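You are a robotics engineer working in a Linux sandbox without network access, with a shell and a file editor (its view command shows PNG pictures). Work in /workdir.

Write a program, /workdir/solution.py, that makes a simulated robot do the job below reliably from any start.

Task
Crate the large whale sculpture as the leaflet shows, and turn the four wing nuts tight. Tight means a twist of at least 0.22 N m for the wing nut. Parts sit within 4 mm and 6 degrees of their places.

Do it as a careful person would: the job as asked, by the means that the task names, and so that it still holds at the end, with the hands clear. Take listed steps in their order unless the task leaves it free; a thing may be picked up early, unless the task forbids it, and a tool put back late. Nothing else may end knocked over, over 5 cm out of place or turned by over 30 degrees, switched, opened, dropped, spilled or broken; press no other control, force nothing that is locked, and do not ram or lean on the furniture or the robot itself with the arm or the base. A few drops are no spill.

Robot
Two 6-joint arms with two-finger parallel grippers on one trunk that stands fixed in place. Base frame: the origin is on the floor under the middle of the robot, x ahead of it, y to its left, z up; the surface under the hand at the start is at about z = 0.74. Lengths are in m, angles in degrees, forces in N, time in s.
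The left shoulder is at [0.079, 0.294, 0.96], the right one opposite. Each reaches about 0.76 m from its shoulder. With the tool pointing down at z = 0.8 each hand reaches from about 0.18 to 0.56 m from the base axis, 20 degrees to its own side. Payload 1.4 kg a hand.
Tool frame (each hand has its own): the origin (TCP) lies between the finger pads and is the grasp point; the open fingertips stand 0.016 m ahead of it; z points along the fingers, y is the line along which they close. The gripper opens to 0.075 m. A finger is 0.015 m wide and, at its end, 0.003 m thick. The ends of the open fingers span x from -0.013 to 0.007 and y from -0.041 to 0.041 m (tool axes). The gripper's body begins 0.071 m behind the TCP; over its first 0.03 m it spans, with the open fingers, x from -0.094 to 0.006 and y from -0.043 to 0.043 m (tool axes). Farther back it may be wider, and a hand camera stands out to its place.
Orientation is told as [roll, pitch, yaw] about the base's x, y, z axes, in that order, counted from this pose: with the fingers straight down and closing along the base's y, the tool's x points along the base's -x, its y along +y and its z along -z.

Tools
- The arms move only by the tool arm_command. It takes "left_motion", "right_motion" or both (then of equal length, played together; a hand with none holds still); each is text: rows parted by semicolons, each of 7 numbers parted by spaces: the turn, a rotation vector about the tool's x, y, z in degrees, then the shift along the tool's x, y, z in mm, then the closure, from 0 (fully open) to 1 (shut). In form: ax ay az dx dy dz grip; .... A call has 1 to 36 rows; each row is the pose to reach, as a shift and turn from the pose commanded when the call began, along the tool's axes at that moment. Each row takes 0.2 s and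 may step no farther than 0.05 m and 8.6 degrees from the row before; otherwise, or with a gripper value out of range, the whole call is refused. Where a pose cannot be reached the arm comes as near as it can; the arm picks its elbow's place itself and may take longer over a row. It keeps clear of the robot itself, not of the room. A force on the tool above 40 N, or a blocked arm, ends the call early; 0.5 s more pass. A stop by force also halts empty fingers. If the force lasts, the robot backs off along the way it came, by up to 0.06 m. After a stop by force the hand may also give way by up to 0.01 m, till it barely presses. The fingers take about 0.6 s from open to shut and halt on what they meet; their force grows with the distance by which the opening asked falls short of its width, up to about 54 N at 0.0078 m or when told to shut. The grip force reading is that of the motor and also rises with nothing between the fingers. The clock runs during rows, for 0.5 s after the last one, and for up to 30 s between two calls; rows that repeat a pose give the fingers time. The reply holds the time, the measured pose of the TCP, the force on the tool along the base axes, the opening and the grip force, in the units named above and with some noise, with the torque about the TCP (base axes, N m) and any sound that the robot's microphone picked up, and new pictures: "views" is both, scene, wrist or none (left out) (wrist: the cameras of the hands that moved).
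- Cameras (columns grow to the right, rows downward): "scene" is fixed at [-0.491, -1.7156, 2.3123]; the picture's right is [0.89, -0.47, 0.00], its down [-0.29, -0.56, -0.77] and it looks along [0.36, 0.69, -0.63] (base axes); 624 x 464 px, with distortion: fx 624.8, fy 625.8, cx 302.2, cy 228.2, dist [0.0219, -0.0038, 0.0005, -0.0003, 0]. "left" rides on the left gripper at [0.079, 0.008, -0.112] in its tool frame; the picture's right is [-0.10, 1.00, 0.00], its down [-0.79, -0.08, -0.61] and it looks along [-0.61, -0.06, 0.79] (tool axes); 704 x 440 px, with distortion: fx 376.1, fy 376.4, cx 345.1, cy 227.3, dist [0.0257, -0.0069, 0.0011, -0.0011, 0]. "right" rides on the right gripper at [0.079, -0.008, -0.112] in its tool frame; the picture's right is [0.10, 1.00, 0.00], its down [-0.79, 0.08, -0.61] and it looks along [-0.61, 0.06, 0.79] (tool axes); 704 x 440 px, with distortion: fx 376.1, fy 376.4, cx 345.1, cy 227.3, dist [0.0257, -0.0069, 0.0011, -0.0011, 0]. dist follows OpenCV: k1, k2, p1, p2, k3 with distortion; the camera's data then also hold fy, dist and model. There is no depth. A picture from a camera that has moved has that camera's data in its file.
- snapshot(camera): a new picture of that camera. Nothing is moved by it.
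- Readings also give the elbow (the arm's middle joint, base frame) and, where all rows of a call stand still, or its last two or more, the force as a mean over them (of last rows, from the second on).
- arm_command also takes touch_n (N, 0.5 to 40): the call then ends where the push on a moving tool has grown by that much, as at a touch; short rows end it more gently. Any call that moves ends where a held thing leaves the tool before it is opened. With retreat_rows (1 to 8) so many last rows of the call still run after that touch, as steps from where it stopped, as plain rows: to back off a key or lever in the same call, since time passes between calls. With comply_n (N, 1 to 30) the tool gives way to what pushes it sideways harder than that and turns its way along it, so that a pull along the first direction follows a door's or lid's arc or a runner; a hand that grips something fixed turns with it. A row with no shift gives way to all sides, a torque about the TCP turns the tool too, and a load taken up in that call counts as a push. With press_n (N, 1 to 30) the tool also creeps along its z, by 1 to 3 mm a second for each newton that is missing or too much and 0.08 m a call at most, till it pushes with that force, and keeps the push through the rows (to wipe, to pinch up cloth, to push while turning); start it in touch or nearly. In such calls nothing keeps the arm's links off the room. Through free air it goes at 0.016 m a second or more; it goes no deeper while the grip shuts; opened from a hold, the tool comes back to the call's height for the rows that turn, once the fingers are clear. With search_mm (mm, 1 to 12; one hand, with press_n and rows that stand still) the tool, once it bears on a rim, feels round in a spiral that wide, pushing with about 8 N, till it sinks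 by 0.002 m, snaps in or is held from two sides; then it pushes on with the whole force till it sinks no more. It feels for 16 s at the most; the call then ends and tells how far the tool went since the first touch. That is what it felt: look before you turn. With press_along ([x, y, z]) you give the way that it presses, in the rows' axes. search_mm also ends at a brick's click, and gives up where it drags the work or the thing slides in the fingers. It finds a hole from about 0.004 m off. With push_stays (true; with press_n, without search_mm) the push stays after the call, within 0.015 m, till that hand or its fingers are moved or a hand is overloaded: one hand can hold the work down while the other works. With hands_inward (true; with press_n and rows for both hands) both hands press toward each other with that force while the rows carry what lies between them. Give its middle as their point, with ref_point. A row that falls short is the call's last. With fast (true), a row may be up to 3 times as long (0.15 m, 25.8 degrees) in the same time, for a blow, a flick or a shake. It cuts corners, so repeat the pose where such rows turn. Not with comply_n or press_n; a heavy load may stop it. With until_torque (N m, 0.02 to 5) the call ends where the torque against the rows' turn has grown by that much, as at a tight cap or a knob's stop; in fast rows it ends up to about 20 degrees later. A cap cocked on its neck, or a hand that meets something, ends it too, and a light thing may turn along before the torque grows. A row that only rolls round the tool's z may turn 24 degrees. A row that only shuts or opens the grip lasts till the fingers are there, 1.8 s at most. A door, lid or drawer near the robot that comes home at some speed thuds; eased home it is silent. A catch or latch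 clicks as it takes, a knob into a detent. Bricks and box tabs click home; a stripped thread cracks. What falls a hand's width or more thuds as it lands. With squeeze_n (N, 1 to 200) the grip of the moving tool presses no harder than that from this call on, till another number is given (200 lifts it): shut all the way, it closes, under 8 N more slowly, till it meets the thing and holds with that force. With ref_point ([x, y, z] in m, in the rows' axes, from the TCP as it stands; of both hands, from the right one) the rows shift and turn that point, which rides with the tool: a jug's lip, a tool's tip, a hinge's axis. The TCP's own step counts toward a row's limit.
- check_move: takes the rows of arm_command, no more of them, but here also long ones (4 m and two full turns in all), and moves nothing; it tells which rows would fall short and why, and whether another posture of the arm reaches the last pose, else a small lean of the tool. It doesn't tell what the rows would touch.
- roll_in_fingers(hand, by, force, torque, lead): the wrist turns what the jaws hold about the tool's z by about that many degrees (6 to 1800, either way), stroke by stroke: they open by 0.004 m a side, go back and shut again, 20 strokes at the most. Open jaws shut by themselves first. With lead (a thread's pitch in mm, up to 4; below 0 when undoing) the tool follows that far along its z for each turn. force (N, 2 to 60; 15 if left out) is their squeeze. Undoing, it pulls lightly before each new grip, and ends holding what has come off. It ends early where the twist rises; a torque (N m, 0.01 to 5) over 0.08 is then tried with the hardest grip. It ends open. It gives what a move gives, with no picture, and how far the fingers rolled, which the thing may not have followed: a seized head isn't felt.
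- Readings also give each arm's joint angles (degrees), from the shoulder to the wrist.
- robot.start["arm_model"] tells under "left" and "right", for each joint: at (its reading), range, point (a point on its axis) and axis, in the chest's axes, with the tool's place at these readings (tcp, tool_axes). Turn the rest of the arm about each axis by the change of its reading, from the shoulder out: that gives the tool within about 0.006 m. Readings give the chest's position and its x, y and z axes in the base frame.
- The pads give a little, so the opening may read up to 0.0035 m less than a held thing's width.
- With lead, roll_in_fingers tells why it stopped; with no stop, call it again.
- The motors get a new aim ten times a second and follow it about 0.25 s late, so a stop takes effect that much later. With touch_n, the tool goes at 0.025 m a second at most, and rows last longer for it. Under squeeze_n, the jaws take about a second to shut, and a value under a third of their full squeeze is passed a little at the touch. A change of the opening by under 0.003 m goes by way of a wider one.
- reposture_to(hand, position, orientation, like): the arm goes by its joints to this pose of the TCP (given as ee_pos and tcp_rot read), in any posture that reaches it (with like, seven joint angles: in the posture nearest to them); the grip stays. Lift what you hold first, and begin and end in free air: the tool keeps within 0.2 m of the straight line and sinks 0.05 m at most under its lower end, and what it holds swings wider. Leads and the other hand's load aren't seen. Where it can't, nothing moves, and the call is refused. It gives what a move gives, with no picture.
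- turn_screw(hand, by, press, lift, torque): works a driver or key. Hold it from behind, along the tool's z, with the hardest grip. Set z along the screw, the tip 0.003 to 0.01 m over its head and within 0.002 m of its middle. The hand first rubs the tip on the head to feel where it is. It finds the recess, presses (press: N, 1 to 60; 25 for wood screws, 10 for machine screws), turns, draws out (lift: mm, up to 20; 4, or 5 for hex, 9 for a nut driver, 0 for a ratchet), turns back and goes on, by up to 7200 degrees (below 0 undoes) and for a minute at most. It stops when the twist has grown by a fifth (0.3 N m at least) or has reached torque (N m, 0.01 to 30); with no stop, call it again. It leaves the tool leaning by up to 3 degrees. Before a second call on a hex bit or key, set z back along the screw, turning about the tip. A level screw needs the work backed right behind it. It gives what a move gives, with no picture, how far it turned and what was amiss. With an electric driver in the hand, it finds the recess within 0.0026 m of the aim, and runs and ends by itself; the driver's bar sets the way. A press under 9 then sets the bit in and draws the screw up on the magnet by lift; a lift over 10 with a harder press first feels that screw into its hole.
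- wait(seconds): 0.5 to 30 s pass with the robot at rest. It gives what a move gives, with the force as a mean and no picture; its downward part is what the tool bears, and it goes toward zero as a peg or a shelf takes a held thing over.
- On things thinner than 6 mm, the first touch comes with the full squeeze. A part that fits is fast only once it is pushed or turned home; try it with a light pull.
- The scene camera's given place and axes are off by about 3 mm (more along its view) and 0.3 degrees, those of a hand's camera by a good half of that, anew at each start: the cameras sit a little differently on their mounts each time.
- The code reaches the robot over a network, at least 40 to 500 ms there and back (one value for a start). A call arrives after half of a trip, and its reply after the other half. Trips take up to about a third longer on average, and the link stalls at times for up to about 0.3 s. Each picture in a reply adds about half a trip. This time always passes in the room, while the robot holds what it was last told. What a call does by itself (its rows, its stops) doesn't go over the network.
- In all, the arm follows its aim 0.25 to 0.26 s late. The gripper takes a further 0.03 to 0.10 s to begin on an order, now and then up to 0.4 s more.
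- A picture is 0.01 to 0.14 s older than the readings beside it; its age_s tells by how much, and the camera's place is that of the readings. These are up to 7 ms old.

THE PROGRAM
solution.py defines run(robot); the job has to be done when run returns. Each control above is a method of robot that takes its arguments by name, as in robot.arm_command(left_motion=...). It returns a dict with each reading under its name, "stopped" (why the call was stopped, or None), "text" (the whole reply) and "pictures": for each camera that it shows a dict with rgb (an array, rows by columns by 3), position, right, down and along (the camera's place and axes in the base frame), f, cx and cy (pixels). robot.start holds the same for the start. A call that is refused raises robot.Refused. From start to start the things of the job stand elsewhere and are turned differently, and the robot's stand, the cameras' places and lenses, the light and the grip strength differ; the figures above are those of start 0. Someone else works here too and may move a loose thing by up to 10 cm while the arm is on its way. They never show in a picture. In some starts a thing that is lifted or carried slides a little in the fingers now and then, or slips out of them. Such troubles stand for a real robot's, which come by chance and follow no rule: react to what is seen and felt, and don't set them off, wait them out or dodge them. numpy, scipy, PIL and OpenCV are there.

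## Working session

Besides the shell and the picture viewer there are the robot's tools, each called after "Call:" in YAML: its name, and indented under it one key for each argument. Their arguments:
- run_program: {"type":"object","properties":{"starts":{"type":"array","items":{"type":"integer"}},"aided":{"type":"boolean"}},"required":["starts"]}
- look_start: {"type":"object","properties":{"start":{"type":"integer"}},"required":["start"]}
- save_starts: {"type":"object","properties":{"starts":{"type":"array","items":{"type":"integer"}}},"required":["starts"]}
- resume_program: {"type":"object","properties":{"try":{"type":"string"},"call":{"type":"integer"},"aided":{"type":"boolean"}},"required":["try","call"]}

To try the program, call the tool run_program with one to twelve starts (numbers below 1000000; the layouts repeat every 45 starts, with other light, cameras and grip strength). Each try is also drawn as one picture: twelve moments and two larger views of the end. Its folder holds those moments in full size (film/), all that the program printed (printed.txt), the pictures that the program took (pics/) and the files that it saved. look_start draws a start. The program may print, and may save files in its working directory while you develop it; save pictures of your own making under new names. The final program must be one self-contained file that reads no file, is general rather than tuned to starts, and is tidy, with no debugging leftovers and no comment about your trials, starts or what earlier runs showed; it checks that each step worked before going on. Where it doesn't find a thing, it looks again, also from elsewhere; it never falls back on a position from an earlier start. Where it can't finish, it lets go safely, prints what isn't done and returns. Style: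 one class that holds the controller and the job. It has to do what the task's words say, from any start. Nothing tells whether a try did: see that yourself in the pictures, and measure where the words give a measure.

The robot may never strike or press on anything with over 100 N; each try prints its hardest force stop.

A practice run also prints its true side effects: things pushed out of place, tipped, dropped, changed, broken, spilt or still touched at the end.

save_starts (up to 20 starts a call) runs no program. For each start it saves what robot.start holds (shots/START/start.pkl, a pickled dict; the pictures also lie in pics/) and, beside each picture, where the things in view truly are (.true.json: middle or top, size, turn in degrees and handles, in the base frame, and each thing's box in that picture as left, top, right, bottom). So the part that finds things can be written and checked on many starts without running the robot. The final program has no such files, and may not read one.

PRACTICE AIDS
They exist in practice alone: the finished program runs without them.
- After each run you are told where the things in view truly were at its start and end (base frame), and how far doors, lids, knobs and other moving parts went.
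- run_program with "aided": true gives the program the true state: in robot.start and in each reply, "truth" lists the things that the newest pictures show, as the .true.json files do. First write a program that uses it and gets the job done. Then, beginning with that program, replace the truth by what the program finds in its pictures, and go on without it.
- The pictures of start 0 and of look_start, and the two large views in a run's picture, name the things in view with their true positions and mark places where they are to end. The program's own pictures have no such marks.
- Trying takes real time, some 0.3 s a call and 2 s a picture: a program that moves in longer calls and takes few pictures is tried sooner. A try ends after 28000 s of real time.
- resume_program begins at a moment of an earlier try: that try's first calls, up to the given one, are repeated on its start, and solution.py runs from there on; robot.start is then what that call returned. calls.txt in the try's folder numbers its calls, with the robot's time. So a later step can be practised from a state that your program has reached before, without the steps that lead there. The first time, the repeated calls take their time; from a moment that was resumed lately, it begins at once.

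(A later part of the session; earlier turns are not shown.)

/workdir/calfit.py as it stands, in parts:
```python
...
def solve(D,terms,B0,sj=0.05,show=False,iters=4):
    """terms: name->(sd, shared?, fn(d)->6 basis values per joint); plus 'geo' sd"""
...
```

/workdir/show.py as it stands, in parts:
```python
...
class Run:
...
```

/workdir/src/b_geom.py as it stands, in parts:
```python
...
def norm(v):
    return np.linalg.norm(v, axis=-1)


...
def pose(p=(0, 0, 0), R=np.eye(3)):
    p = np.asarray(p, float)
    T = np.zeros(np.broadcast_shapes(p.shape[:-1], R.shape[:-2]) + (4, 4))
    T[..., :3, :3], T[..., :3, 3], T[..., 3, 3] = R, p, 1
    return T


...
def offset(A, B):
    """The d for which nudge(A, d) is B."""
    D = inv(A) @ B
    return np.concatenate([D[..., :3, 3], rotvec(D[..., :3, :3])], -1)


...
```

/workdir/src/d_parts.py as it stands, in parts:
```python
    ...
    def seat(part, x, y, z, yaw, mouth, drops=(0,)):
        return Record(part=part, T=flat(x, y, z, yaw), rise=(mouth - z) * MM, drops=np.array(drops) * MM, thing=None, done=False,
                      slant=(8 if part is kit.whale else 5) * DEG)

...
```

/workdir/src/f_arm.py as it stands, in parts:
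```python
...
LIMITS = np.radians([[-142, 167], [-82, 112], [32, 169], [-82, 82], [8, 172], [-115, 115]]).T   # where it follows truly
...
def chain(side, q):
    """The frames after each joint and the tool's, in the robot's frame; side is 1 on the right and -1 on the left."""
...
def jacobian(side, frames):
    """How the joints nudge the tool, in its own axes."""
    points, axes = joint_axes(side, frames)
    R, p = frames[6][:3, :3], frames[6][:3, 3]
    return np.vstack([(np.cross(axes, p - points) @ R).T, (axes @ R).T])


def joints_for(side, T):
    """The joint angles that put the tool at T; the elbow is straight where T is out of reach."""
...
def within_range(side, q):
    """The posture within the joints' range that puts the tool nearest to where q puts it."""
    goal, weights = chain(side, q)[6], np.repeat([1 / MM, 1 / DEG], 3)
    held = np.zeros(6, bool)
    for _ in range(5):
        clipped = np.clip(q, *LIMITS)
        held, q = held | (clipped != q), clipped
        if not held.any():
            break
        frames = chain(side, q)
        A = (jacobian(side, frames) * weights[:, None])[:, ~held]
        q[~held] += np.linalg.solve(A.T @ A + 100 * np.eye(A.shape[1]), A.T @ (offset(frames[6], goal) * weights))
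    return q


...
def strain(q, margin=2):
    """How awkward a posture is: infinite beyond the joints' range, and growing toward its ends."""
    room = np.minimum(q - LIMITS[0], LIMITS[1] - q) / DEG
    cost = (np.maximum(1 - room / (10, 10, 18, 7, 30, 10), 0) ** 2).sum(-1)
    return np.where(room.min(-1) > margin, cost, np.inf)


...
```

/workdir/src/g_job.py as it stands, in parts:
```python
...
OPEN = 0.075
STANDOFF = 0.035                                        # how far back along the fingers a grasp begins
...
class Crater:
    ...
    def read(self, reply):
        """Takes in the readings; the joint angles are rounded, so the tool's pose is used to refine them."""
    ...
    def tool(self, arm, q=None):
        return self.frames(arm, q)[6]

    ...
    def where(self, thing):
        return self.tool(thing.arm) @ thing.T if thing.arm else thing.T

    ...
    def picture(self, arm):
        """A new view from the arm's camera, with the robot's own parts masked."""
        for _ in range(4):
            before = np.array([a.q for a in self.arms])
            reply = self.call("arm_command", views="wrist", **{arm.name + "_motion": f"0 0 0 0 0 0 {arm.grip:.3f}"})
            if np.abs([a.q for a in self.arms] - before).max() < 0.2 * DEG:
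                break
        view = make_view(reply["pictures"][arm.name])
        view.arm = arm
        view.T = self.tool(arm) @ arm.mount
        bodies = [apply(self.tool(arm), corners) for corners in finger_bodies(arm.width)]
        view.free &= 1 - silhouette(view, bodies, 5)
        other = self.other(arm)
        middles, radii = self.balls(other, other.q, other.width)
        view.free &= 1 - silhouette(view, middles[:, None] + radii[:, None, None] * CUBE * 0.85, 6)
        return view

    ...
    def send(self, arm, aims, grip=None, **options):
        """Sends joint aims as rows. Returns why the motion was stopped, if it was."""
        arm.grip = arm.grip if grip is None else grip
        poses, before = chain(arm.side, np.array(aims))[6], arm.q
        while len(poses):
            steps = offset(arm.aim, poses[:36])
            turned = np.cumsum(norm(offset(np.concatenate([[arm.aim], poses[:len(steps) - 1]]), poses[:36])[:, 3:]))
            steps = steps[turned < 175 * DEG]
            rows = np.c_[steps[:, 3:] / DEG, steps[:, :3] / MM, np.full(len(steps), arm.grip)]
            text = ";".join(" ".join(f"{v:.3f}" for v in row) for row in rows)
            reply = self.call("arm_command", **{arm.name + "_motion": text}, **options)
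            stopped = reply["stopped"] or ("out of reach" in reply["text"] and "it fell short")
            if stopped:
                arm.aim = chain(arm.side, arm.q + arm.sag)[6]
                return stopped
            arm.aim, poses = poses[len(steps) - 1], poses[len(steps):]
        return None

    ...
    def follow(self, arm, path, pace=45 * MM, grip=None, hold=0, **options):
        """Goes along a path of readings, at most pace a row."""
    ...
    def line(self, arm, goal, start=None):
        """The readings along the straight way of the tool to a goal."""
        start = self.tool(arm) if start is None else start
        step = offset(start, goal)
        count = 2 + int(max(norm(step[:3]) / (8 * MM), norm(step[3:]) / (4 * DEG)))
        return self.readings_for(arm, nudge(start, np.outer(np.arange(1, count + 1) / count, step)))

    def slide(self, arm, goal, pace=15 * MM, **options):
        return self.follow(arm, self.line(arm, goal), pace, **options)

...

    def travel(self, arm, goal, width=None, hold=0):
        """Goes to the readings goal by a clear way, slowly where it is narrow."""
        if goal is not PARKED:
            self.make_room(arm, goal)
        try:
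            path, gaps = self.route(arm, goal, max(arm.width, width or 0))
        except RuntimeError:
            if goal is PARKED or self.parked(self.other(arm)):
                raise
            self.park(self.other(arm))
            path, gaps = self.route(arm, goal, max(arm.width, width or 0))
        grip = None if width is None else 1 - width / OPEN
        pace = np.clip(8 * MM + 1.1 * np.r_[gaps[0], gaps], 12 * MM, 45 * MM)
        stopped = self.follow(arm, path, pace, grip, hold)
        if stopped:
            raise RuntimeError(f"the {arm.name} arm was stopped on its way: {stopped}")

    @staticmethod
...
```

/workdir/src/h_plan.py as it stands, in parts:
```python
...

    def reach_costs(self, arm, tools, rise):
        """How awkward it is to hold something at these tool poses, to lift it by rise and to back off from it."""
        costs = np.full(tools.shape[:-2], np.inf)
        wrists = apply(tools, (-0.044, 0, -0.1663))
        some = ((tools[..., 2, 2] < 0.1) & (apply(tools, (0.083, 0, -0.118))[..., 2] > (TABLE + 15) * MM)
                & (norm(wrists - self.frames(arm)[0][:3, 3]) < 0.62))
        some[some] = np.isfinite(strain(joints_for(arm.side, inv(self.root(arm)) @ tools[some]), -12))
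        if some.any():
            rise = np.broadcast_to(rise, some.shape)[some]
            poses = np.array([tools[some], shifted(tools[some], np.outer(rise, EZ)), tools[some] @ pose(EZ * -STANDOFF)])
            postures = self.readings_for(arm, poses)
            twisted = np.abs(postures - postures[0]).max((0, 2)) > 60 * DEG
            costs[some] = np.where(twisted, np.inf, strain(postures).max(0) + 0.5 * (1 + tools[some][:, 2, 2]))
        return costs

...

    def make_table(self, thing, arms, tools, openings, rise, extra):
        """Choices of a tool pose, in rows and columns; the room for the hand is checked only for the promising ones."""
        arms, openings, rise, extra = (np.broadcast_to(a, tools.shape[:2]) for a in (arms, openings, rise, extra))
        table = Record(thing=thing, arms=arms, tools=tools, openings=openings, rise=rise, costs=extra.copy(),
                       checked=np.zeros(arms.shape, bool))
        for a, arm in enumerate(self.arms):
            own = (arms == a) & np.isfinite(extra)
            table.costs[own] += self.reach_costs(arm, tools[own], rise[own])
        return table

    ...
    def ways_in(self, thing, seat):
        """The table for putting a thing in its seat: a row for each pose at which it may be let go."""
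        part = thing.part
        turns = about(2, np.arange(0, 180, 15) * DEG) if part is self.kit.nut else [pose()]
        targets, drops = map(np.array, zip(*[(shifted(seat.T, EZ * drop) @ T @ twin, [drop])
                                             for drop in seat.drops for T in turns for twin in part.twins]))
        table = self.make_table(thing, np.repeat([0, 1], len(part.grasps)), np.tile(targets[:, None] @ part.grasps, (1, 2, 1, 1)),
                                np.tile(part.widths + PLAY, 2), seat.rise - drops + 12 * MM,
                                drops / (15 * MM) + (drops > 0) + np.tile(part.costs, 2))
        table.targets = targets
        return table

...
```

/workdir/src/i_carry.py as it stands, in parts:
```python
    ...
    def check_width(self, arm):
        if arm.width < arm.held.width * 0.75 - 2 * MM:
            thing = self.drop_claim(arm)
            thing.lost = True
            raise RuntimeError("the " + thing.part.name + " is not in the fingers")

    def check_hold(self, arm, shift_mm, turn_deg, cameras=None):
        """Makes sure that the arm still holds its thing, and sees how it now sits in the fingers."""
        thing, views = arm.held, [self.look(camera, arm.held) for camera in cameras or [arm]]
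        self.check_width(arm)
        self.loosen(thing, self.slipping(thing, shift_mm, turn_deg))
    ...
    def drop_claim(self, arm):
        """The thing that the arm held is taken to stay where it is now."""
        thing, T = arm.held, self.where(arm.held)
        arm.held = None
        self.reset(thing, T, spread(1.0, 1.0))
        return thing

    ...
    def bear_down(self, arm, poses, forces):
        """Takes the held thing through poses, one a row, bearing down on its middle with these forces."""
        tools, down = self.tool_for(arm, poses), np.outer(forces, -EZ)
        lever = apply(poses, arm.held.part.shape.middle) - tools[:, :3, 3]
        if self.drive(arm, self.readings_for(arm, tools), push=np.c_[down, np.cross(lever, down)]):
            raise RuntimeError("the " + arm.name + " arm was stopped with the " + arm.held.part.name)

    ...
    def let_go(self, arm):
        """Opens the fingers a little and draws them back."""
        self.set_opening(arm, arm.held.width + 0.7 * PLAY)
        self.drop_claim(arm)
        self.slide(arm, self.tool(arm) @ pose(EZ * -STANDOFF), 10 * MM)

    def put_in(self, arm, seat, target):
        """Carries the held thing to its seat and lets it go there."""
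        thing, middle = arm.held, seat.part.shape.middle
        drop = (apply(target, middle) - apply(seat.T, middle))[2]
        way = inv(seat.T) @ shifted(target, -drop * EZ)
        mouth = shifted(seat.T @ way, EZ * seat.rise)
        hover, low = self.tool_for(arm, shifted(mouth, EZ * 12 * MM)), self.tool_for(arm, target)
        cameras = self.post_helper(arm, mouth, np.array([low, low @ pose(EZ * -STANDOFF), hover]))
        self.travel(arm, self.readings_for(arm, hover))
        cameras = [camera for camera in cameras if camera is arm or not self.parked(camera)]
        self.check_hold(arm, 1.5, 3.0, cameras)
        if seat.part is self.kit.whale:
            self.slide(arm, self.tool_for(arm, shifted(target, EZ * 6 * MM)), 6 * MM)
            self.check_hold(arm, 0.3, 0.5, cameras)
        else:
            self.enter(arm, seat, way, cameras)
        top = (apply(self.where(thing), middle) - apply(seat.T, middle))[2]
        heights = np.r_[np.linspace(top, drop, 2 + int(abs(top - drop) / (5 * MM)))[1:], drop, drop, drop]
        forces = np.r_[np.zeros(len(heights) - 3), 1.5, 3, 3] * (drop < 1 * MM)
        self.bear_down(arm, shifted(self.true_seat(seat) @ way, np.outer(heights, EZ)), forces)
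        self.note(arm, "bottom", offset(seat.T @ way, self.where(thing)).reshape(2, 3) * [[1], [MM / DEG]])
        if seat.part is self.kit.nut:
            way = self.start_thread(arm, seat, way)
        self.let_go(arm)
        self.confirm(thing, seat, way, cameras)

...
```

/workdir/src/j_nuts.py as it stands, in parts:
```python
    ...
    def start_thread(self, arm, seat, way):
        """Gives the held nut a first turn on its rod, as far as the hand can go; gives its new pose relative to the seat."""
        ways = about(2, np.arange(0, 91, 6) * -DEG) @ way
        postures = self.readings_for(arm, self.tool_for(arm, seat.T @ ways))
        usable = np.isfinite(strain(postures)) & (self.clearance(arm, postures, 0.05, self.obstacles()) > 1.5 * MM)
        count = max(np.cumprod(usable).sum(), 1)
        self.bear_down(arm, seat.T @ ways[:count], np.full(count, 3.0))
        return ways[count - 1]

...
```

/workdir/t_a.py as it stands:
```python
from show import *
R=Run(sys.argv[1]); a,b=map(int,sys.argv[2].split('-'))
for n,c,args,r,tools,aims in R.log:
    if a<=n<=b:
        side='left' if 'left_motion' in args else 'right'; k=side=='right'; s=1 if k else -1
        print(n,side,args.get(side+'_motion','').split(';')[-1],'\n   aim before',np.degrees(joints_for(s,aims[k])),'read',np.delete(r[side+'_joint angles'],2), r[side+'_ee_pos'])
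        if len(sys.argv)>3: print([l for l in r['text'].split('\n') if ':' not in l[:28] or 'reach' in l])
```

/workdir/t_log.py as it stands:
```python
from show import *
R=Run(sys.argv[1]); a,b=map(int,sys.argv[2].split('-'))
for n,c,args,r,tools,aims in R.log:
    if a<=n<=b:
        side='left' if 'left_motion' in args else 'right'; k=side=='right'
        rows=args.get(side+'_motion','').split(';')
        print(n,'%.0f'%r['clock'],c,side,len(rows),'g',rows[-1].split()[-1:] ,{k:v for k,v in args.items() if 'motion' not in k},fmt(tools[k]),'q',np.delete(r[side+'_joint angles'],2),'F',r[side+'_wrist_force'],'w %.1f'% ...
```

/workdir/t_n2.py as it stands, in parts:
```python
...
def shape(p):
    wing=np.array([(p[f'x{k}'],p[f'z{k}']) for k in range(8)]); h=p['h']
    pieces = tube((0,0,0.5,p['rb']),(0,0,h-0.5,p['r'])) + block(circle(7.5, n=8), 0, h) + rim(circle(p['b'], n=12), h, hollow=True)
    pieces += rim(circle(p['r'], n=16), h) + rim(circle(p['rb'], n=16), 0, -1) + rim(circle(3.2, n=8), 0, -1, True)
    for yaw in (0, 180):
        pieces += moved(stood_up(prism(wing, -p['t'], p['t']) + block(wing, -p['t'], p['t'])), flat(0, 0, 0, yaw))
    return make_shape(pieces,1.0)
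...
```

```bash
cd /workdir && for r in 428-431 456-459 515-518 538-541 567-570; do python t_a.py 029_start8 $r | cut -c1-150; python t_log.py 029_start8 $r | cut -c1-170| sed 's/arm_command//'; done 2>&1 | grep -v "right 0 0\|^[0-9]* [0-9]*  right"; grep -h "SHORT" runs/*/trace.txt | cut -c1-260
```

```text
428 left 1.434 2.398 -0.539 34.285 -4.740 90.469 1.000 
   aim before [ 33.12  52.45  50.32  66.89  72.85 -53.97] read [ 33.7  56.6  61.5  52.   73.6 -53.8] [0.4695, 0.011, 0.7985]
429 left 0.000 0.000 -0.000 0.000 -0.000 0.000 0.791 
   aim before [ 33.84  57.9   62.16  52.08  74.05 -53.45] read [ 33.7  57.   61.5  52.   73.6 -53.8] [0.4681, 0.0117, 0.7948]
430 left -1.692 -2.319 0.951 -11.125 8.225 -52.322 0.791 
   aim before [ 33.84  57.9   62.16  52.08  74.05 -53.45] read [ 32.7  53.7  60.4  56.9  73.4 -54.9] [0.4687, 0.022, 0.8262]
   aim before [ 31.04 -32.52 110.39  57.16  84.12   1.34] read [ 31.2 -32.8 110.7  57.4  84.5   1.7] [0.2575, -0.1603, 1.0905]
428 810  left 21 g ['1.000'] {} (63.0 28.3 32.6|-178.4 17.8 90.6) q [ 33.7  56.6  61.5  52.   73.6 -53.8] F [-2.0, 1.2, 2.6] w 7.1  
429 811  left 1 g ['0.791'] {} (61.6 29.1 28.9|-178.0 17.5 90.8) q [ 33.7  57.   61.5  52.   73.6 -53.8] F [-1.4, 0.0, -0.2] w 15.9  
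430 813  left 5 g ['0.791'] {} (61.0 37.9 59.9|-177.8 17.5 90.7) q [ 32.7  53.7  60.4  56.9  73.4 -54.9] F [0.9, -0.8, -0.9] w 15.9  
456 left -0.760 3.434 0.228 47.048 8.152 80.599 1.000 
   aim before [ 31.93  18.51 107.25  30.96 102.56  30.44] read [ 31.3  28.2 114.1  15.2 101.6  30.2] [0.4077, 0.1028, 0.7984]
457 left -0.000 0.000 -0.000 0.000 0.000 0.000 0.791 
   aim before [ 31.21  29.69 114.44  15.86 101.22  30.23] read [ 31.4  28.1 114.   15.3 101.8  30.3] [0.4078, 0.1023, 0.799]
458 left 0.738 -2.826 -0.734 -13.069 -6.419 -46.292 0.791 
   aim before [ 31.21  29.69 114.44  15.86 101.22  30.23] read [ 32.7  22.5 114.5  20.7 102.4  31.6] [0.3944, 0.1009, 0.8284]
   aim before [ 22.35  22.11  86.72  47.12  39.77 -60.27] read [ 22.3  21.4  87.4  47.4  40.3 -60.1] [0.4216, -0.0416, 0.9823]
456 865  left 20 g ['1.000'] {} (-2.3 118.7 32.8|-179.8 24.4 -179.8) q [ 31.3  28.2 114.1  15.2 101.6  30.2] F [-0.8, -0.1, 3.9] w 7.0  
457 867  left 1 g ['0.791'] {} (-2.1 118.4 33.4|-179.9 24.5 -179.8) q [ 31.4  28.1 114.   15.3 101.8  30.3] F [-0.8, 0.3, 0.5] w 16.2  
458 869  left 5 g ['0.791'] {} (-14.8 118.1 62.4|180.0 24.6 -179.7) q [ 32.7  22.5 114.5  20.7 102.4  31.6] F [0.7, -0.2, -0.4] w 16.2  
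515 left 1.868 0.416 -0.220 5.621 0.090 53.735 1.000 
   aim before [ 50.96  44.7   63.53  71.64  87.01 -38.4 ] read [ 50.3  46.3  70.4  62.9  86.5 -38.8] [0.344, -0.0153, 0.8438]
516 left -0.000 -0.000 0.000 0.000 0.000 0.000 0.791 
   aim before [ 50.42  47.74  70.73  62.93  85.82 -38.82] read [ 50.3  47.3  70.5  63.   86.3 -38.8] [0.342, -0.0135, 0.8371]
517 left -1.045 -1.090 -0.026 -1.388 3.569 -46.510 0.791 
   aim before [ 50.42  47.74  70.73  62.93  85.82 -38.82] read [ 49.9  46.   65.3  69.9  86.3 -39. ] [0.344, -0.0106, 0.8693]
   aim before [ 67.84 -38.46 141.35  28.59 114.48  30.9 ] read [ 67.5 -38.6 141.5  28.8 114.2  30.6] [0.2024, -0.0803, 0.9852]
515 980  left 11 g ['1.000'] {} (-62.3 -0.0 77.7|-177.5 1.2 89.9) q [ 50.3  46.3  70.4  62.9  86.5 -38.8] F [-0.3, 1.0, 2.1] w 7.0  
516 982  left 1 g ['0.791'] {} (-64.2 1.7 71.0|-176.7 0.5 89.9) q [ 50.3  47.3  70.5  63.   86.3 -38.8] F [-1.7, 0.3, 0.6] w 16.1  
517 984  left 5 g ['0.791'] {} (-62.4 4.3 102.9|-176.3 0.1 90.1) q [ 49.9  46.   65.3  69.9  86.3 -39. ] F [-1.3, 0.9, -1.1] w 16.1  
538 left 2.219 4.122 -0.500 26.692 -6.059 58.407 1.000 
   aim before [ 34.49  56.51  41.07  70.19  70.67 -52.76] read [ 35.6  58.9  47.1  63.5  72.7 -52.2] [0.4703, -0.0131, 0.8427]
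539 left 0.000 0.000 -0.000 0.000 0.000 0.000 0.791 
   aim before [ 35.49  60.54  47.56  63.82  72.78 -52.63] read [ 35.5  58.8  47.   63.5  72.7 -52.1] [0.471, -0.0126, 0.8437]
540 left -2.369 -2.638 0.442 -12.133 5.824 -56.250 0.791 
   aim before [ 35.49  60.54  47.56  63.82  72.78 -52.63] read [ 34.3  57.   44.4  68.2  72.2 -53. ] [0.4726, -0.0022, 0.87]
   aim before [ 47.12 -13.84 128.5   14.85 107.12  22.93] read [ 47.1 -13.7 128.4  15.1 107.2  22.8] [0.3307, -0.0574, 0.9856]
538 1028  left 11 g ['1.000'] {} (63.9 3.8 76.0|-177.8 18.6 90.5) q [ 35.6  58.9  47.1  63.5  72.7 -52.2] F [-2.7, 1.3, 2.6] w 7.1  
539 1030  left 1 g ['0.791'] {} (64.4 4.1 76.9|-177.9 18.7 90.6) q [ 35.5  58.8  47.   63.5  72.7 -52.1] F [0.7, -0.1, 0.5] w 16.2  
540 1031  left 5 g ['0.791'] {} (64.9 13.0 103.1|-177.6 19.0 90.8) q [ 34.3  57.   44.4  68.2  72.2 -53. ] F [-0.1, -0.1, -1.7] w 16.2  
567 left -0.181 4.191 0.117 8.895 4.020 46.979 1.000 
   aim before [28.3  30.84 87.43 53.5  93.92 28.49] read [27.4 36.  88.1 49.8 92.  27.5] [0.4077, 0.1037, 0.8424]
568 left -0.000 0.000 -0.000 0.000 0.000 0.000 0.791 
   aim before [27.22 37.16 88.96 49.39 91.99 27.49] read [27.4 35.8 88.  49.8 92.  27.5] [0.4075, 0.103, 0.8437]
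569 left 1.296 -2.379 0.177 -7.748 -6.788 -53.624 0.791 
   aim before [27.22 37.16 88.96 49.39 91.99 27.49] read [27.9 33.  84.9 56.1 92.1 27.8] [0.4023, 0.1026, 0.876]
   aim before [ 21.75  22.32  86.71  47.87  38.83 -60.22] read [ 21.8  21.9  87.1  47.5  39.4 -60. ] [0.423, -0.0423, 0.9814]
567 1082  left 11 g ['1.000'] {} (-1.9 117.7 77.5|179.9 5.7 179.2) q [27.4 36.  88.1 49.8 92.  27.5] F [-2.8, 1.0, 4.9] w 7.0  
568 1084  left 1 g ['0.791'] {} (-2.0 117.2 78.7|179.9 5.8 179.2) q [27.4 35.8 88.  49.8 92.  27.5] F [0.0, -0.8, 0.5] w 15.9  
569 1086  left 5 g ['0.791'] {} (-6.8 117.5 110.9|179.7 5.5 179.1) q [27.9 33.  84.9 56.1 92.1 27.8] F [0.3, 0.5, -0.7] w 15.9  
[596 1138] SHORT ["left hand out of reach, approached as far as the arm can: row 1 (row 1: the arm can't take that pose from this posture; short by 0.0 m and 3.0 degrees)"]
```

```bash
cd /workdir && python - <<'EOF'
import sys; sys.path.insert(0,'/workdir')
from show import *
import glob
for d in sorted(glob.glob('runs/0*')):
    try: R=Run(d.split('/')[1])
    except Exception as e: continue
    for i,e in enumerate(R.log):
        if 'out of reach' in e[3]['text']:
            print(d,e[0],[l[:330] for l in e[3]['text'].split('\n') if 'out of reach' in l], e[3]['stopped'])
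EOF
python show.py 029_start8 631,634,637,640,643,646 3 0.6 raw
```

```text
runs/020_start8 432 ["right hand out of reach, approached as far as the arm can: row 4 (row 4: the arm would meet the robot's body; short by 0.003 m and 0.0 degrees)"] None
runs/020_start8 433 ["right hand out of reach, approached as far as the arm can: row 2 (row 2: the arm would meet the robot's body; short by 0.004 m and 0.0 degrees)"] None
runs/025_start8 349 ['right hand out of reach, approached as far as the arm can: row 1 (row 1: the arm would meet the other arm; short by 0.0 m and 7.0 degrees)'] None
runs/025_start8 351 ['right hand out of reach, approached as far as the arm can: row 4 (row 4: the arm would meet the other arm; short by 0.008 m and 3.0 degrees)'] None
runs/025_start8 353 ['right hand out of reach, approached as far as the arm can: row 1 (row 1: the arm would meet the other arm; short by 0.011 m and 5.0 degrees)'] None
runs/029_start8 596 ["left hand out of reach, approached as far as the arm can: row 1 (row 1: the arm can't take that pose from this posture; short by 0.0 m and 3.0 degrees)"] None
```

View /workdir/tmp/a.png

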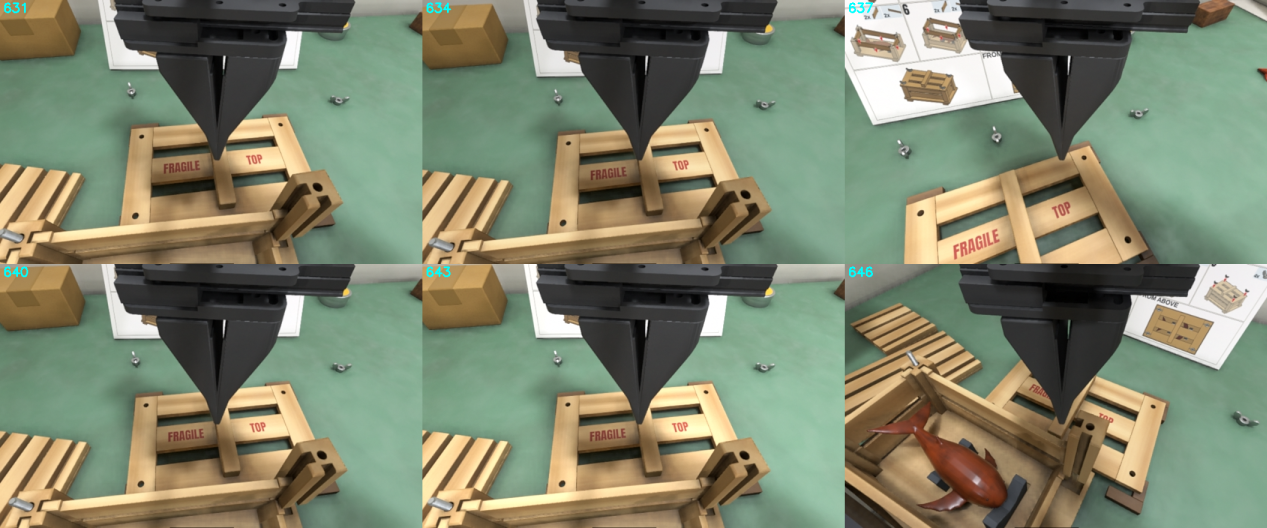

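```bash
cd /workdir && cat > t_sync.py <<'EOF'
from show import *
X=[];Y=[];N=[]
for name in sys.argv[1:]:
    R=Run(name)
    for i,(e,nx) in enumerate(zip(R.log,R.log[1:])):
        n,c,args,r,tools,aims=e
        for k,(side,s) in enumerate((('left',-1),('right',1))):
            if side+'_motion' not in args: continue
            q=np.radians(np.delete(r[side+'_joint angles'],2)); fr=chain(s,q)
            w=np.array([r.get(side+'_mean force',r[side+'_wrist_force']),r[side+'_torque']])
            tau=-(w@fr[6][:3,:3]).ravel()@jacobian(s,fr)
            X.append(tau); Y.append(joints_for(s,nx[5][k])-q); N.append((name,n,side,args[side+'_motion'].split()[-1],r[side+'_gripper_width']))
X=np.array(X);Y=np.array(Y)
good=np.array([not(n[0]=='029_start8' and n[1]>=596) for n in N])
for j in range(6):
    A=np.c_[X[good,j],np.ones(good.sum())]; c=np.linalg.lstsq(A,Y[good,j],rcond=None)[0]; res=Y[good,j]-A@c
    print(j,'K %.1f off %.2f res sd %.2f p99 %.2f max %.2f lead sd %.2f'%(1/c[0],c[1]/DEG,res.std()/DEG,np.percentile(abs(res),99)/DEG,abs(res).max()/DEG,Y[good,j].std()/DEG))
res=(Y-X/STIFFNESS)/DEG
for n,r,g in zip(N,res,good):
    if (abs(r).max()>0.9 and g) or (n[0]=='029_start8' and 594<n[1]<615): print(n,r)
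EOF
python t_sync.py 029_start8 012_start8 | head -70
```

```text
0 K 194.8 off -0.02 res sd 0.27 p99 0.72 max 0.85 lead sd 0.28
1 K 151.3 off 0.12 res sd 0.67 p99 1.41 max 1.81 lead sd 0.69
2 K 150.2 off -0.09 res sd 0.59 p99 1.85 max 2.47 lead sd 0.64
3 K 6701.1 off 0.03 res sd 0.53 p99 1.42 max 2.08 lead sd 0.53
4 K 37.8 off 0.03 res sd 0.46 p99 1.32 max 1.62 lead sd 0.48
5 K 36.0 off -0.03 res sd 0.33 p99 0.92 max 1.35 lead sd 0.36
('029_start8', 287, 'left', '0.000', 0.0747) [-0.04 -0.78  0.5  -1.23 -1.29  0.72]
('029_start8', 288, 'left', '0.000', 0.0747) [-0.29 -0.82  0.39 -1.75  0.03  0.46]
('029_start8', 289, 'left', '0.747', 0.0193) [-0.21  0.44 -0.05 -0.98  0.71 -0.03]
('029_start8', 292, 'left', '0.747', 0.0193) [ 0.13  0.48  0.18  2.71 -1.15  0.16]
('029_start8', 293, 'left', '0.747', 0.0193) [-0.26 -0.62 -0.56 -2.14  0.28 -0.12]
('029_start8', 297, 'right', '1.000', 0.0002) [ 0.7   0.8  -0.09  2.36 -0.51  0.37]
('029_start8', 298, 'left', '1.000', 0.0071) [-0.04 -0.03  1.62  0.11 -1.06 -0.19]
('029_start8', 299, 'right', '1.000', 0.0002) [ 0.52  0.56 -0.45  1.25  0.38  0.19]
('029_start8', 300, 'left', '1.000', 0.0071) [-0.37 -0.01  1.8   1.82 -0.26 -0.05]
('029_start8', 301, 'left', '1.000', 0.0071) [-0.31 -1.3  -0.64 -7.33  0.22 -1.28]
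('029_start8', 302, 'right', '1.000', 0.0002) [ 0.7   0.62 -0.25  1.66  0.06 -0.04]
('029_start8', 303, 'left', '1.000', 0.0071) [-0.12 -1.28 -0.35 -5.11 -0.13 -0.91]
('029_start8', 304, 'left', '1.000', 0.0071) [-0.3  -1.12 -0.35 -5.   -0.49 -0.89]
('029_start8', 306, 'left', '1.000', 0.0071) [-0.34 -0.97 -0.14 -3.66 -0.18 -0.78]
('029_start8', 307, 'left', '1.000', 0.0071) [ 0.11  1.14 -0.09  4.87  0.47  1.09]
('029_start8', 308, 'right', '1.000', 0.0002) [ 0.6   0.5  -0.18  1.65  0.36  0.09]
('029_start8', 309, 'left', '1.000', 0.0071) [ 0.21  1.27 -0.05  4.47  0.17  0.97]
('029_start8', 310, 'left', '1.000', 0.0071) [-0.17 -0.37 -0.36 -1.42  0.56 -0.52]
('029_start8', 311, 'right', '1.000', 0.0002) [ 0.58  0.45 -0.24  1.36  0.49  0.04]
('029_start8', 312, 'left', '1.000', 0.0071) [-0.12 -0.07 -0.21 -1.42  0.38 -0.41]
('029_start8', 313, 'left', '1.000', 0.0071) [-0.15 -0.15 -1.   -1.29  0.15 -0.46]
('029_start8', 314, 'right', '1.000', 0.0002) [ 0.69  0.54 -0.21  0.95  0.    0.21]
('029_start8', 315, 'left', '1.000', 0.0071) [-0.06  0.18 -0.95 -1.3   0.27 -0.43]
('029_start8', 316, 'left', '1.000', 0.0071) [-0.16 -0.97  1.13 -3.32  0.39 -0.15]
('029_start8', 317, 'right', '1.000', 0.0002) [ 0.56  0.5  -0.15  1.26  0.65 -0.15]
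('029_start8', 318, 'left', '1.000', 0.0071) [ 0.04 -0.94  1.1  -2.71  0.02 -0.04]
('029_start8', 320, 'right', '1.000', 0.0002) [ 0.62  0.47 -0.21  1.01  0.34  0.  ]
('029_start8', 321, 'left', '1.000', 0.0071) [ 0.1   0.44 -0.08  1.01  0.2   0.37]
('029_start8', 322, 'left', '1.000', 0.0071) [-0.23 -0.66 -0.64 -3.32  1.01 -0.52]
('029_start8', 324, 'left', '1.000', 0.0071) [ 0.13 -0.55 -0.65 -3.88  0.47 -0.3 ]
('029_start8', 325, 'left', '1.000', 0.0071) [ 0.11  1.27 -0.28  4.78  0.33  0.82]
('029_start8', 327, 'left', '1.000', 0.0071) [ 0.2   1.23 -0.36  4.19 -0.01  0.5 ]
('029_start8', 328, 'left', '1.000', 0.0071) [ 0.24 -0.54 -0.08 -2.9  -1.57 -0.58]
('029_start8', 330, 'left', '1.000', 0.0073) [-0.18 -0.66 -0.22 -3.69 -0.5  -0.8 ]
('029_start8', 331, 'left', '1.000', 0.0073) [ 0.35  0.82  0.7   5.14 -0.84  0.94]
('029_start8', 332, 'right', '1.000', 0.0002) [ 0.73  0.42 -0.18  0.91  0.34  0.2 ]
('029_start8', 333, 'left', '1.000', 0.0073) [ 0.25  0.67  0.53  4.23 -0.32  0.74]
('029_start8', 334, 'left', '1.000', 0.0073) [-0.38 -0.75  0.1  -4.86  0.8  -1.28]
('029_start8', 336, 'left', '1.000', 0.0073) [-0.03 -0.59  0.33 -2.39 -0.27 -0.66]
('029_start8', 337, 'left', '1.000', 0.0073) [-0.04 -0.21 -0.42  1.15  0.9   0.22]
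('029_start8', 339, 'left', '1.000', 0.0071) [ 0.14  0.19 -0.11  2.21  0.46  0.59]
('029_start8', 340, 'left', '1.000', 0.0071) [ 0.22 -0.71 -1.99 -5.67 -0.21 -1.32]
('029_start8', 342, 'left', '1.000', 0.0071) [-0.16 -0.38 -1.62 -3.35  0.53 -0.87]
('029_start8', 343, 'left', '1.000', 0.0071) [ 0.01  0.9  -1.71  1.97 -0.34 -0.02]
('029_start8', 345, 'left', '1.000', 0.0071) [-0.03  0.71 -1.94  0.69 -0.34 -0.44]
('029_start8', 346, 'left', '1.000', 0.0071) [-0.22 -1.04  0.89 -3.4  -0.32 -0.8 ]
('029_start8', 348, 'left', '1.000', 0.0071) [-0.12 -1.14  0.77 -4.07 -0.62 -0.92]
('029_start8', 349, 'left', '1.000', 0.0071) [-0.08  1.39 -0.26  5.2  -1.01  0.35]
('029_start8', 351, 'left', '1.000', 0.0071) [-0.32  0.65 -1.32  0.61 -0.57 -0.7 ]
('029_start8', 352, 'left', '1.000', 0.0071) [ 0.08  0.95 -0.23  2.81 -0.55  0.23]
('029_start8', 354, 'left', '1.000', 0.0071) [ 0.32  0.92 -0.26  2.72 -0.99 -0.05]
('029_start8', 355, 'left', '1.000', 0.0071) [ 0.42 -0.31  2.36  3.05 -0.78  0.82]
('029_start8', 357, 'left', '1.000', 0.0071) [ 0.26 -0.4   2.43  3.25 -0.38  0.94]
('029_start8', 358, 'left', '1.000', 0.0071) [-0.05  1.15 -0.95  2.43  0.55  0.32]
('029_start8', 360, 'left', '1.000', 0.0071) [ 0.2   0.84 -1.05  2.98 -0.1  -0.04]
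('029_start8', 361, 'left', '1.000', 0.0071) [-0.1   0.62 -2.14 -2.7   0.8  -0.59]
('029_start8', 363, 'left', '1.000', 0.0071) [-0.01  0.3  -2.17 -1.49  0.45 -0.55]
('029_start8', 367, 'left', '1.000', 0.0071) [-0.27 -0.15 -1.25 -3.39  0.57 -0.6 ]
('029_start8', 369, 'left', '1.000', 0.0071) [-0.15 -0.2  -1.37 -3.24  0.02 -0.52]
('029_start8', 370, 'left', '1.000', 0.0071) [0.09 0.18 0.8  1.15 0.84 0.49]
('029_start8', 372, 'left', '1.000', 0.0071) [0.24 0.11 0.87 1.67 0.57 0.48]
('029_start8', 373, 'left', '1.000', 0.0071) [ 0.03 -0.85 -0.36 -3.82  0.95 -0.5 ]
('029_start8', 375, 'left', '1.000', 0.0071) [-0.03 -0.61 -0.34 -3.72  0.54 -0.25]
('029_start8', 378, 'left', '1.000', 0.0073) [-0.08 -0.05 -0.68 -1.4   0.59 -0.38]Traceback (most recent call last):
  File "/workdir/t_sync.py", line 20, in <module>
    if (abs(r).max()>0.9 and g) or (n[0]=='029_start8' and 594<n[1]<615): print(n,r)
                                                                          ~~~~~^^^^^
BrokenPipeError: [Errno 32] Broken pipe
```

```bash
cd /workdir && python t_log.py 029_start8 300-330 | grep -v views | cut -c1-150; python show.py 029_start8 305,306,308,309,323,324,326,327 2 0.85
```

```text
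301 567 arm_command left 2 g ['1.000'] {} (61.3 2.0 125.8|-177.9 18.6 90.6) q [ 35.6  59.2  35.1  74.8  73.2 -51.4] F [5.3, -3.3, 0.2] w 7.1  
304 572 arm_command left 9 g ['1.000'] {} (61.6 0.8 122.4|-176.8 20.4 90.7) q [ 35.1  59.1  36.1  73.8  70.9 -52. ] F [3.3, -2.3, 0.7] w 7.1  
307 578 arm_command left 9 g ['1.000'] {} (62.0 1.8 121.9|-176.8 19.8 90.8) q [ 35.3  59.8  35.1  74.6  71.4 -51.9] F [-2.9, 2.5, 0.3] w 7.1  
310 584 arm_command left 9 g ['1.000'] {} (62.9 0.0 122.0|-176.6 20.0 91.0) q [ 35.4  60.9  33.1  75.6  71.1 -51.7] F [1.3, 0.4, 2.4] w 7.1  
313 589 arm_command left 9 g ['1.000'] {} (62.9 0.4 121.6|-176.5 19.9 91.1) q [ 35.4  61.   32.8  75.8  71.2 -51.7] F [1.4, 0.3, 2.6] w 7.1  
316 595 arm_command left 9 g ['1.000'] {} (63.3 -0.2 121.0|-176.3 19.6 91.0) q [ 35.4  62.4  30.2  77.4  71.2 -51.8] F [2.2, -0.3, 1.8] w 7.1  
319 601 arm_command left 9 g ['1.000'] {} (62.9 1.0 120.1|-176.6 19.2 91.0) q [ 35.5  61.5  32.   76.4  71.7 -51.6] F [-0.2, 0.7, 0.7] w 7.1  
322 606 arm_command left 9 g ['1.000'] {} (63.1 0.2 120.4|-176.7 19.3 90.9) q [ 35.6  61.7  31.7  76.5  71.7 -51.6] F [3.1, -0.2, 2.5] w 7.1  
325 612 arm_command left 10 g ['1.000'] {} (49.8 5.3 119.6|-174.0 21.0 82.4) q [ 35.   61.2  32.9  80.5  67.9 -61.8] F [-3.5, 1.2, -1.3] w 7.1  
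328 618 arm_command left 9 g ['1.000'] {} (50.7 4.5 123.1|-173.9 22.3 81.8) q [ 34.6  61.6  31.5  81.4  66.6 -62.9] F [0.7, -3.5, 0.8] w 7.1  
```

View /workdir/tmp/a.png

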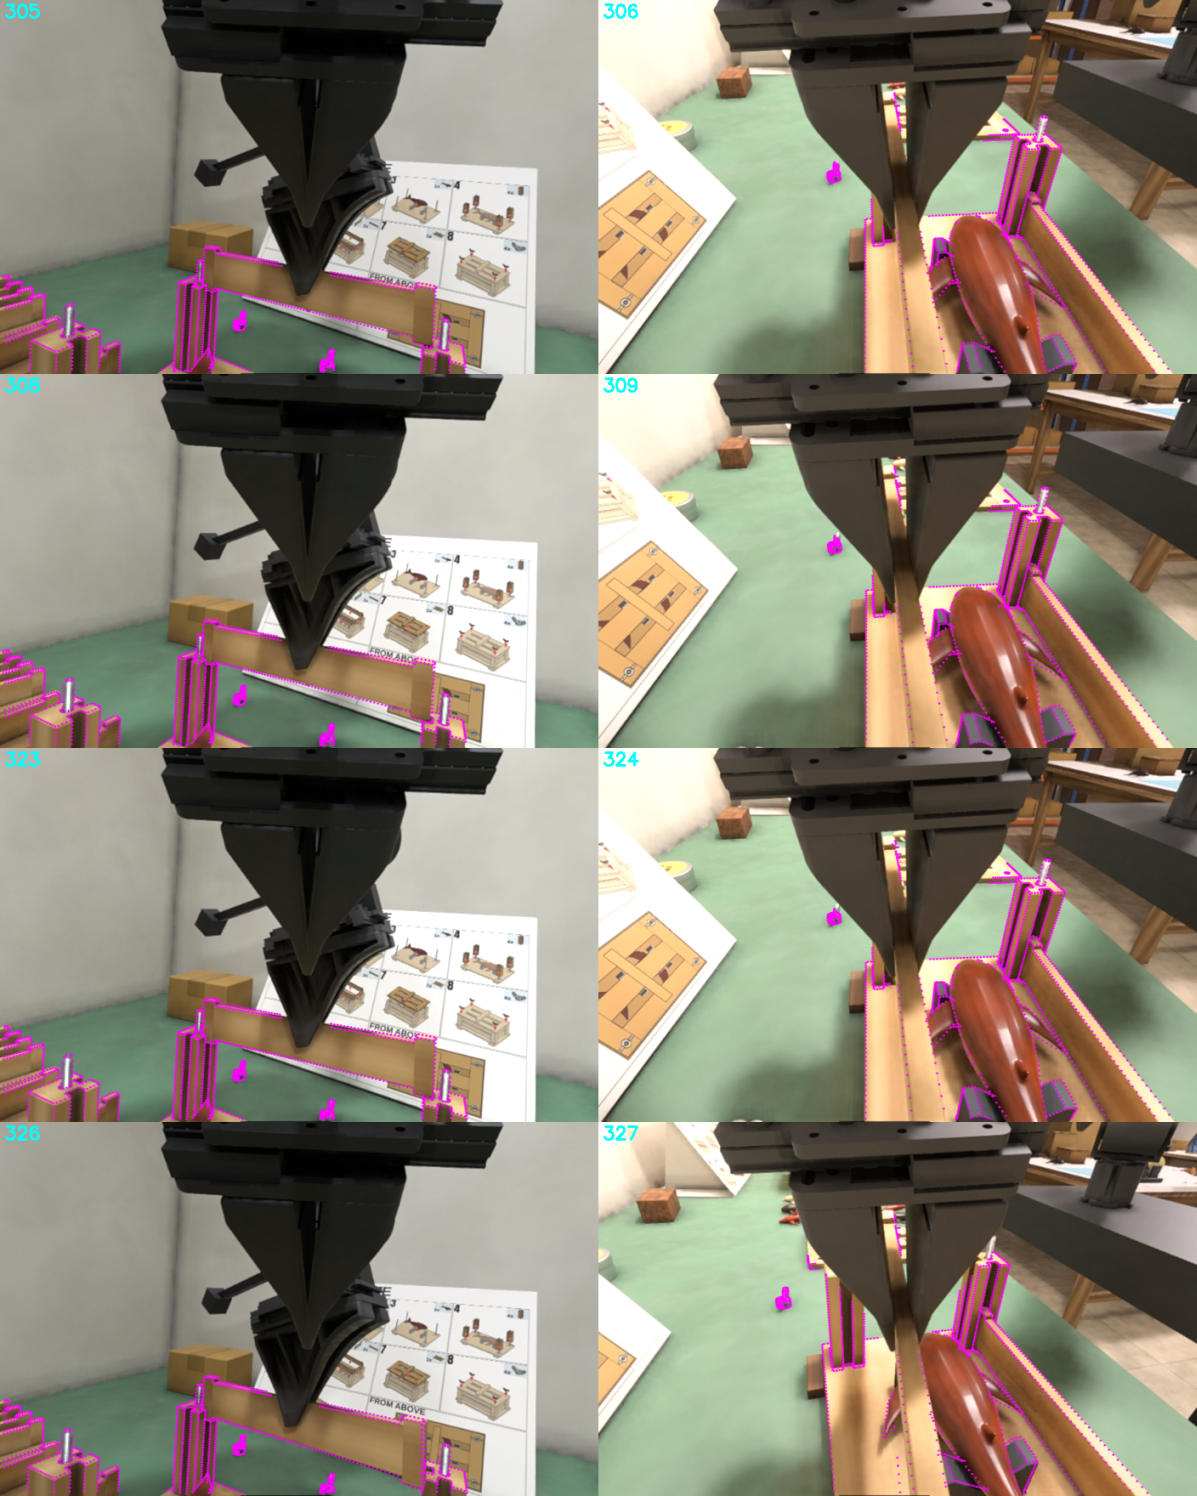

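```bash
cd /workdir && cat sim.py && python - <<'EOF'
import re
def sub(f,a,b):
    s=open(f).read(); assert s.count(a)==1,(f,a,s.count(a)); open(f,'w').write(s.replace(a,b))
sub('src/f_arm.py','''    goal, weights = chain(side, q)[6], np.repeat([1 / MM, 1 / DEG], 3)
    held = np.zeros(6, bool)
    for _ in range(5):
        clipped = np.clip(q, *LIMITS)
        held, q = held | (clipped != q), clipped
        if not held.any():
            break
        frames = chain(side, q)
        A = (jacobian(side, frames) * weights[:, None])[:, ~held]
        q[~held] += np.linalg.solve(A.T @ A + 100 * np.eye(A.shape[1]), A.T @ (offset(frames[6], goal) * weights))
    return q
''','''    goal, weights = chain(side, q)[6], np.repeat([1 / MM, 5 / DEG], 3)
    q, held = q.copy(), np.zeros(6, bool)
    while (beyond := np.clip(q, *LIMITS) - q).any():
        worst = np.abs(beyond).argmax()
        q[worst], held[worst] = np.clip(q, *LIMITS)[worst], True
        for _ in range(3):
            frames = chain(side, q)
            A = (jacobian(side, frames) * weights[:, None])[:, ~held]
            q[~held] += np.linalg.solve(A.T @ A + 100 * np.eye(A.shape[1]), A.T @ (offset(frames[6], goal) * weights))
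    return q
''')
sub('src/g_job.py','''            stopped = reply["stopped"] or ("out of reach" in reply["text"] and "it fell short")
            if stopped:
                arm.aim = chain(arm.side, arm.q + arm.sag)[6]
                return stopped
''','''            short = "out of reach" in reply["text"] and np.abs(steps).max() > 1e-4
            if reply["stopped"] or short:
                arm.aim = chain(arm.side, arm.q)[6]
                return reply["stopped"] or "it fell short"
''')
sub('src/g_job.py','''        poses, before = chain(arm.side, np.array(aims))[6], arm.q
''','''        poses = chain(arm.side, np.array(aims))[6]
''')
sub('src/g_job.py','''        grip = None if width is None else 1 - width / OPEN
        pace = np.clip(8 * MM + 1.1 * np.r_[gaps[0], gaps], 12 * MM, 45 * MM)
        stopped = self.follow(arm, path, pace, grip, hold)
        if stopped:
            raise RuntimeError(f"the {arm.name} arm was stopped on its way: {stopped}")
''','''        grip = arm.grip if width is None else 1 - width / OPEN
        pace = np.clip(8 * MM + 1.1 * gaps, 12 * MM, 45 * MM)
        # Fingers that start close to something keep their opening till they are away from it.
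        away = (gaps >= min(12 * MM, gaps.max())).argmax() if gaps[0] < 6 * MM and abs(grip - arm.grip) > 0.05 else 0
        for part, closure in ((slice(away), arm.grip), (slice(away, None), grip)):
            stopped = len(path[part]) and self.follow(arm, path[part], np.r_[pace[part][0], pace[part]], closure)
            if stopped:
                raise RuntimeError(f"the {arm.name} arm was stopped on its way: {stopped}")
        self.arrive(arm, goal)

    def arrive(self, arm, goal):
        """An arm that ends a free motion far from its goal has lost track of its aim, and takes it up anew."""
        if norm(self.tool(arm)[:3, 3] - self.tool(arm, goal)[:3, 3]) > 12 * MM and norm(arm.force) < 7:
            arm.aim, arm.sag = chain(arm.side, arm.q)[6], np.zeros(6)
            self.follow(arm, [goal], 10 * MM)
''')
sub('src/g_job.py','def travel(self, arm, goal, width=None, hold=0):','def travel(self, arm, goal, width=None):')
sub('src/i_carry.py','''        self.drop_claim(arm)
        self.slide(arm, self.tool(arm) @ pose(EZ * -STANDOFF), 10 * MM)
''','''        self.drop_claim(arm)
        self.back_off(arm)

    def back_off(self, arm):
        path = self.line(arm, self.tool(arm) @ pose(EZ * -STANDOFF))
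        self.follow(arm, path, 10 * MM)
        self.arrive(arm, path[-1])
''')
sub('src/j_nuts.py','''            self.slide(arm, self.tool(arm) @ pose(EZ * -STANDOFF), 10 * MM)
''','''            self.back_off(arm)
''')
sub('src/i_carry.py','''drop, drop, drop]
        forces = np.r_[np.zeros(len(heights) - 3), 1.5, 3, 3] * (drop < 1 * MM)
''','''[drop] * 4]
        forces = np.r_[np.zeros(len(heights) - 4), 1.5, 3, 3, 0] * (drop < 1 * MM)
''')
sub('src/j_nuts.py','''        self.bear_down(arm, seat.T @ ways[:count], np.full(count, 3.0))
''','''        self.bear_down(arm, seat.T @ ways[np.r_[:count, count - 1]], np.r_[np.full(count, 3.0), 0])
''')
sub('src/h_plan.py','''    def reach_costs(self, arm, tools, rise):
        """How awkward it is to hold something at these tool poses, to lift it by rise and to back off from it."""''','''    def reach_costs(self, arm, tools, rise, care):
        """How awkward it is to hold something at these tool poses, to lift it by rise and to back off from it.
        With more care, postures near the ends of the joints' range cost more."""''')
sub('src/h_plan.py','''            costs[some] = np.where(twisted, np.inf, strain(postures).max(0) + 0.5 * (1 + tools[some][:, 2, 2]))
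''','''            worst = strain(postures).max(0)
            costs[some] = np.where(twisted, np.inf, worst + care * worst ** 2 + 0.5 * (1 + tools[some][:, 2, 2]))
''')
sub('src/h_plan.py','def make_table(self, thing, arms, tools, openings, rise, extra):','def make_table(self, thing, arms, tools, openings, rise, extra, care=1):')
sub('src/h_plan.py','self.reach_costs(arm, tools[own], rise[own])','self.reach_costs(arm, tools[own], rise[own], care)')
sub('src/h_plan.py','drops / (15 * MM) + (drops > 0) + np.tile(part.costs, 2))','drops / (15 * MM) + (drops > 0) + np.tile(part.costs, 2), care=8)')
EOF
```

```text
from dev import *
import harness as H, tools_lay
fmt=H.fmt
BASES=pickle.load(open('/workdir/tmp/bases.pkl','rb'))
KIT=make_kit()
def world(i):
    J=Crater.__new__(Crater); J.kit=kit=KIT; J.room=room_shape(); J.stand=stand_shape(); J.steps=make_steps(kit)
    J.arms=[Record(name=n,side=s,at=k*ARM_STATES,balls=hand_balls(s),q=PARKED.copy(),play=np.zeros(6),sag=np.zeros(6),grip=0,held=None,width=0.0,
        mount=np.array([[.1*s,-.79,-.61,.079],[1,.08*s,.06*s,-.008*s],[0,-.61,.79,-.112],[0,0,0,1]])) for k,(n,s) in enumerate((('left',-1),('right',1)))]
    J.left,J.right=J.arms
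    J.x=np.zeros(2*ARM_STATES); J.P=np.eye(2*ARM_STATES)*1e-8; b=BASES[i%45]
    for a in J.arms: J.x[a.at+30:a.at+33]=-b
    J.things=[]; J.base=J.add_thing(kit.base,pose(),np.zeros((6,6))); J.bench=np.array([[-0.215,-0.6],[0.268,0.55]])
    T=tools_lay.things(i%45); names={'foam cradle':kit.cradle,'large whale sculpture':kit.whale,'corner post':kit.post,'crate lid':kit.lid}
    Z=np.zeros((6,6))
    for t in T:
        if t['name'] in names:
            c=(np.array(t['centre'])-b)/MM; J.add_thing(names[t['name']],flat(c[0],c[1],TABLE,t['yaw']),Z)
    for n in ('long','short'):
        S=[t for t in T if t['name']==n+' slat']
        if len(S)<4: print('  only',len(S),n,end='')
        if not S: continue
        c=(np.mean([t['centre'] for t in S],0)-b)/MM; R=flat(c[0],c[1],TABLE,S[0]['yaw'])
        J.add_thing(kit.racks[n][1],R,Z)
        for p in rack_places(): J.add_thing(getattr(kit,n),R@p,Z)
    rng=np.random.default_rng(i)
    while len(J.of_kind(kit.nut))<4:
        P=flat(rng.uniform(-200,185),rng.uniform(-290,200),TABLE,rng.uniform(0,180))
        if P[0,3]+b[0]>0.2 and min(distance(s,apply(inv(Q),P[:3,3]+EZ*0.005)) for s,Q in J.scenery())>0.035: J.add_thing(kit.nut,P,Z)
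    return J
def describe(J,p):
    G=p.thing.part.grasps[p.grasp]; sk=norm(offset(G,p.reach)[3:])/DEG; return '%s%.0f/%.0f%s:%.1f'%(p.arm.name[0],np.degrees(np.arccos(-(p.thing.T@p.reach)[2,2])),np.degrees(np.arccos(-(p.target@G)[2,2])),'s%.0f'%sk if sk>1 else '',p.cost)
def dry(i):
    J=world(i); out=[]; bad=[]
    for name,seats in J.steps.items():
        o=[]
        for part in {id(s.part):s.part for s in seats}.values():
            for _ in range(10):
                op=[s for s in seats if s.part is part and not s.thing]; loose=[t for t in J.of_kind(part) if not t.seat]
                if not op or not loose: break
                p=J.plan(op)
                if not np.isfinite(p.cost):
                    o.append('X[out %s in %s]'%('/'.join(''.join('LR'[a] for a in(0,1) if np.isfinite(J.cheapest([x],np.where(x.arms[0]==a,0,np.inf))[0])) or '-' for x in p.outs),'/'.join(''.join('LR'[a] for a in(0,1) if np.isfinite(J.cheapest([w],np.where(w.arms[0]==a,0,np.inf))[0])) or '-' for w in p.ways)))
                    bad.append(name+':'+part.name[:5]+o[-1])
                    for s,t in zip(op,loose): s.thing=t; t.seat=s; t.T=s.T
                    break
                o.append(('' if p.thing.part is part else '<'+p.thing.part.name+'>')+describe(J,p)+('' if p.seat else '*')+('' if not p.seat or abs((p.target@pose(part.shape.middle))[2,3]-(p.seat.T@pose(part.shape.middle))[2,3])<1e-3 else 'v%.0f'%(((p.target@pose(part.shape.middle))[2,3]-(p.seat.T@pose(part.shape.middle))[2,3])/MM)))
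                if p.seat: p.seat.thing=p.thing; p.thing.seat=p.seat; p.thing.T=p.seat.T
                else: p.thing.T=p.target
            else: bad.append(name+' LOOP')
        hard=[x for x in o if x[0]!='X' and (float(x.split(':')[1].split('v')[0].strip('*'))>5 or '*' in x)]
        if hard: bad.append(name[:3]+'{'+' '.join(hard[:4])+'}')
        out.append(name[:5]+' '+' '.join(o))
    return out,bad
if __name__=='__main__':
    for i in eval(sys.argv[1]):
        t=time.time(); out,bad=dry(i)
        print(i,BASES[i][:2].round(2),'%.0fs'%(time.time()-t),*(['\n     '+o for o in out] if len(sys.argv)>2 else bad),flush=True)
```

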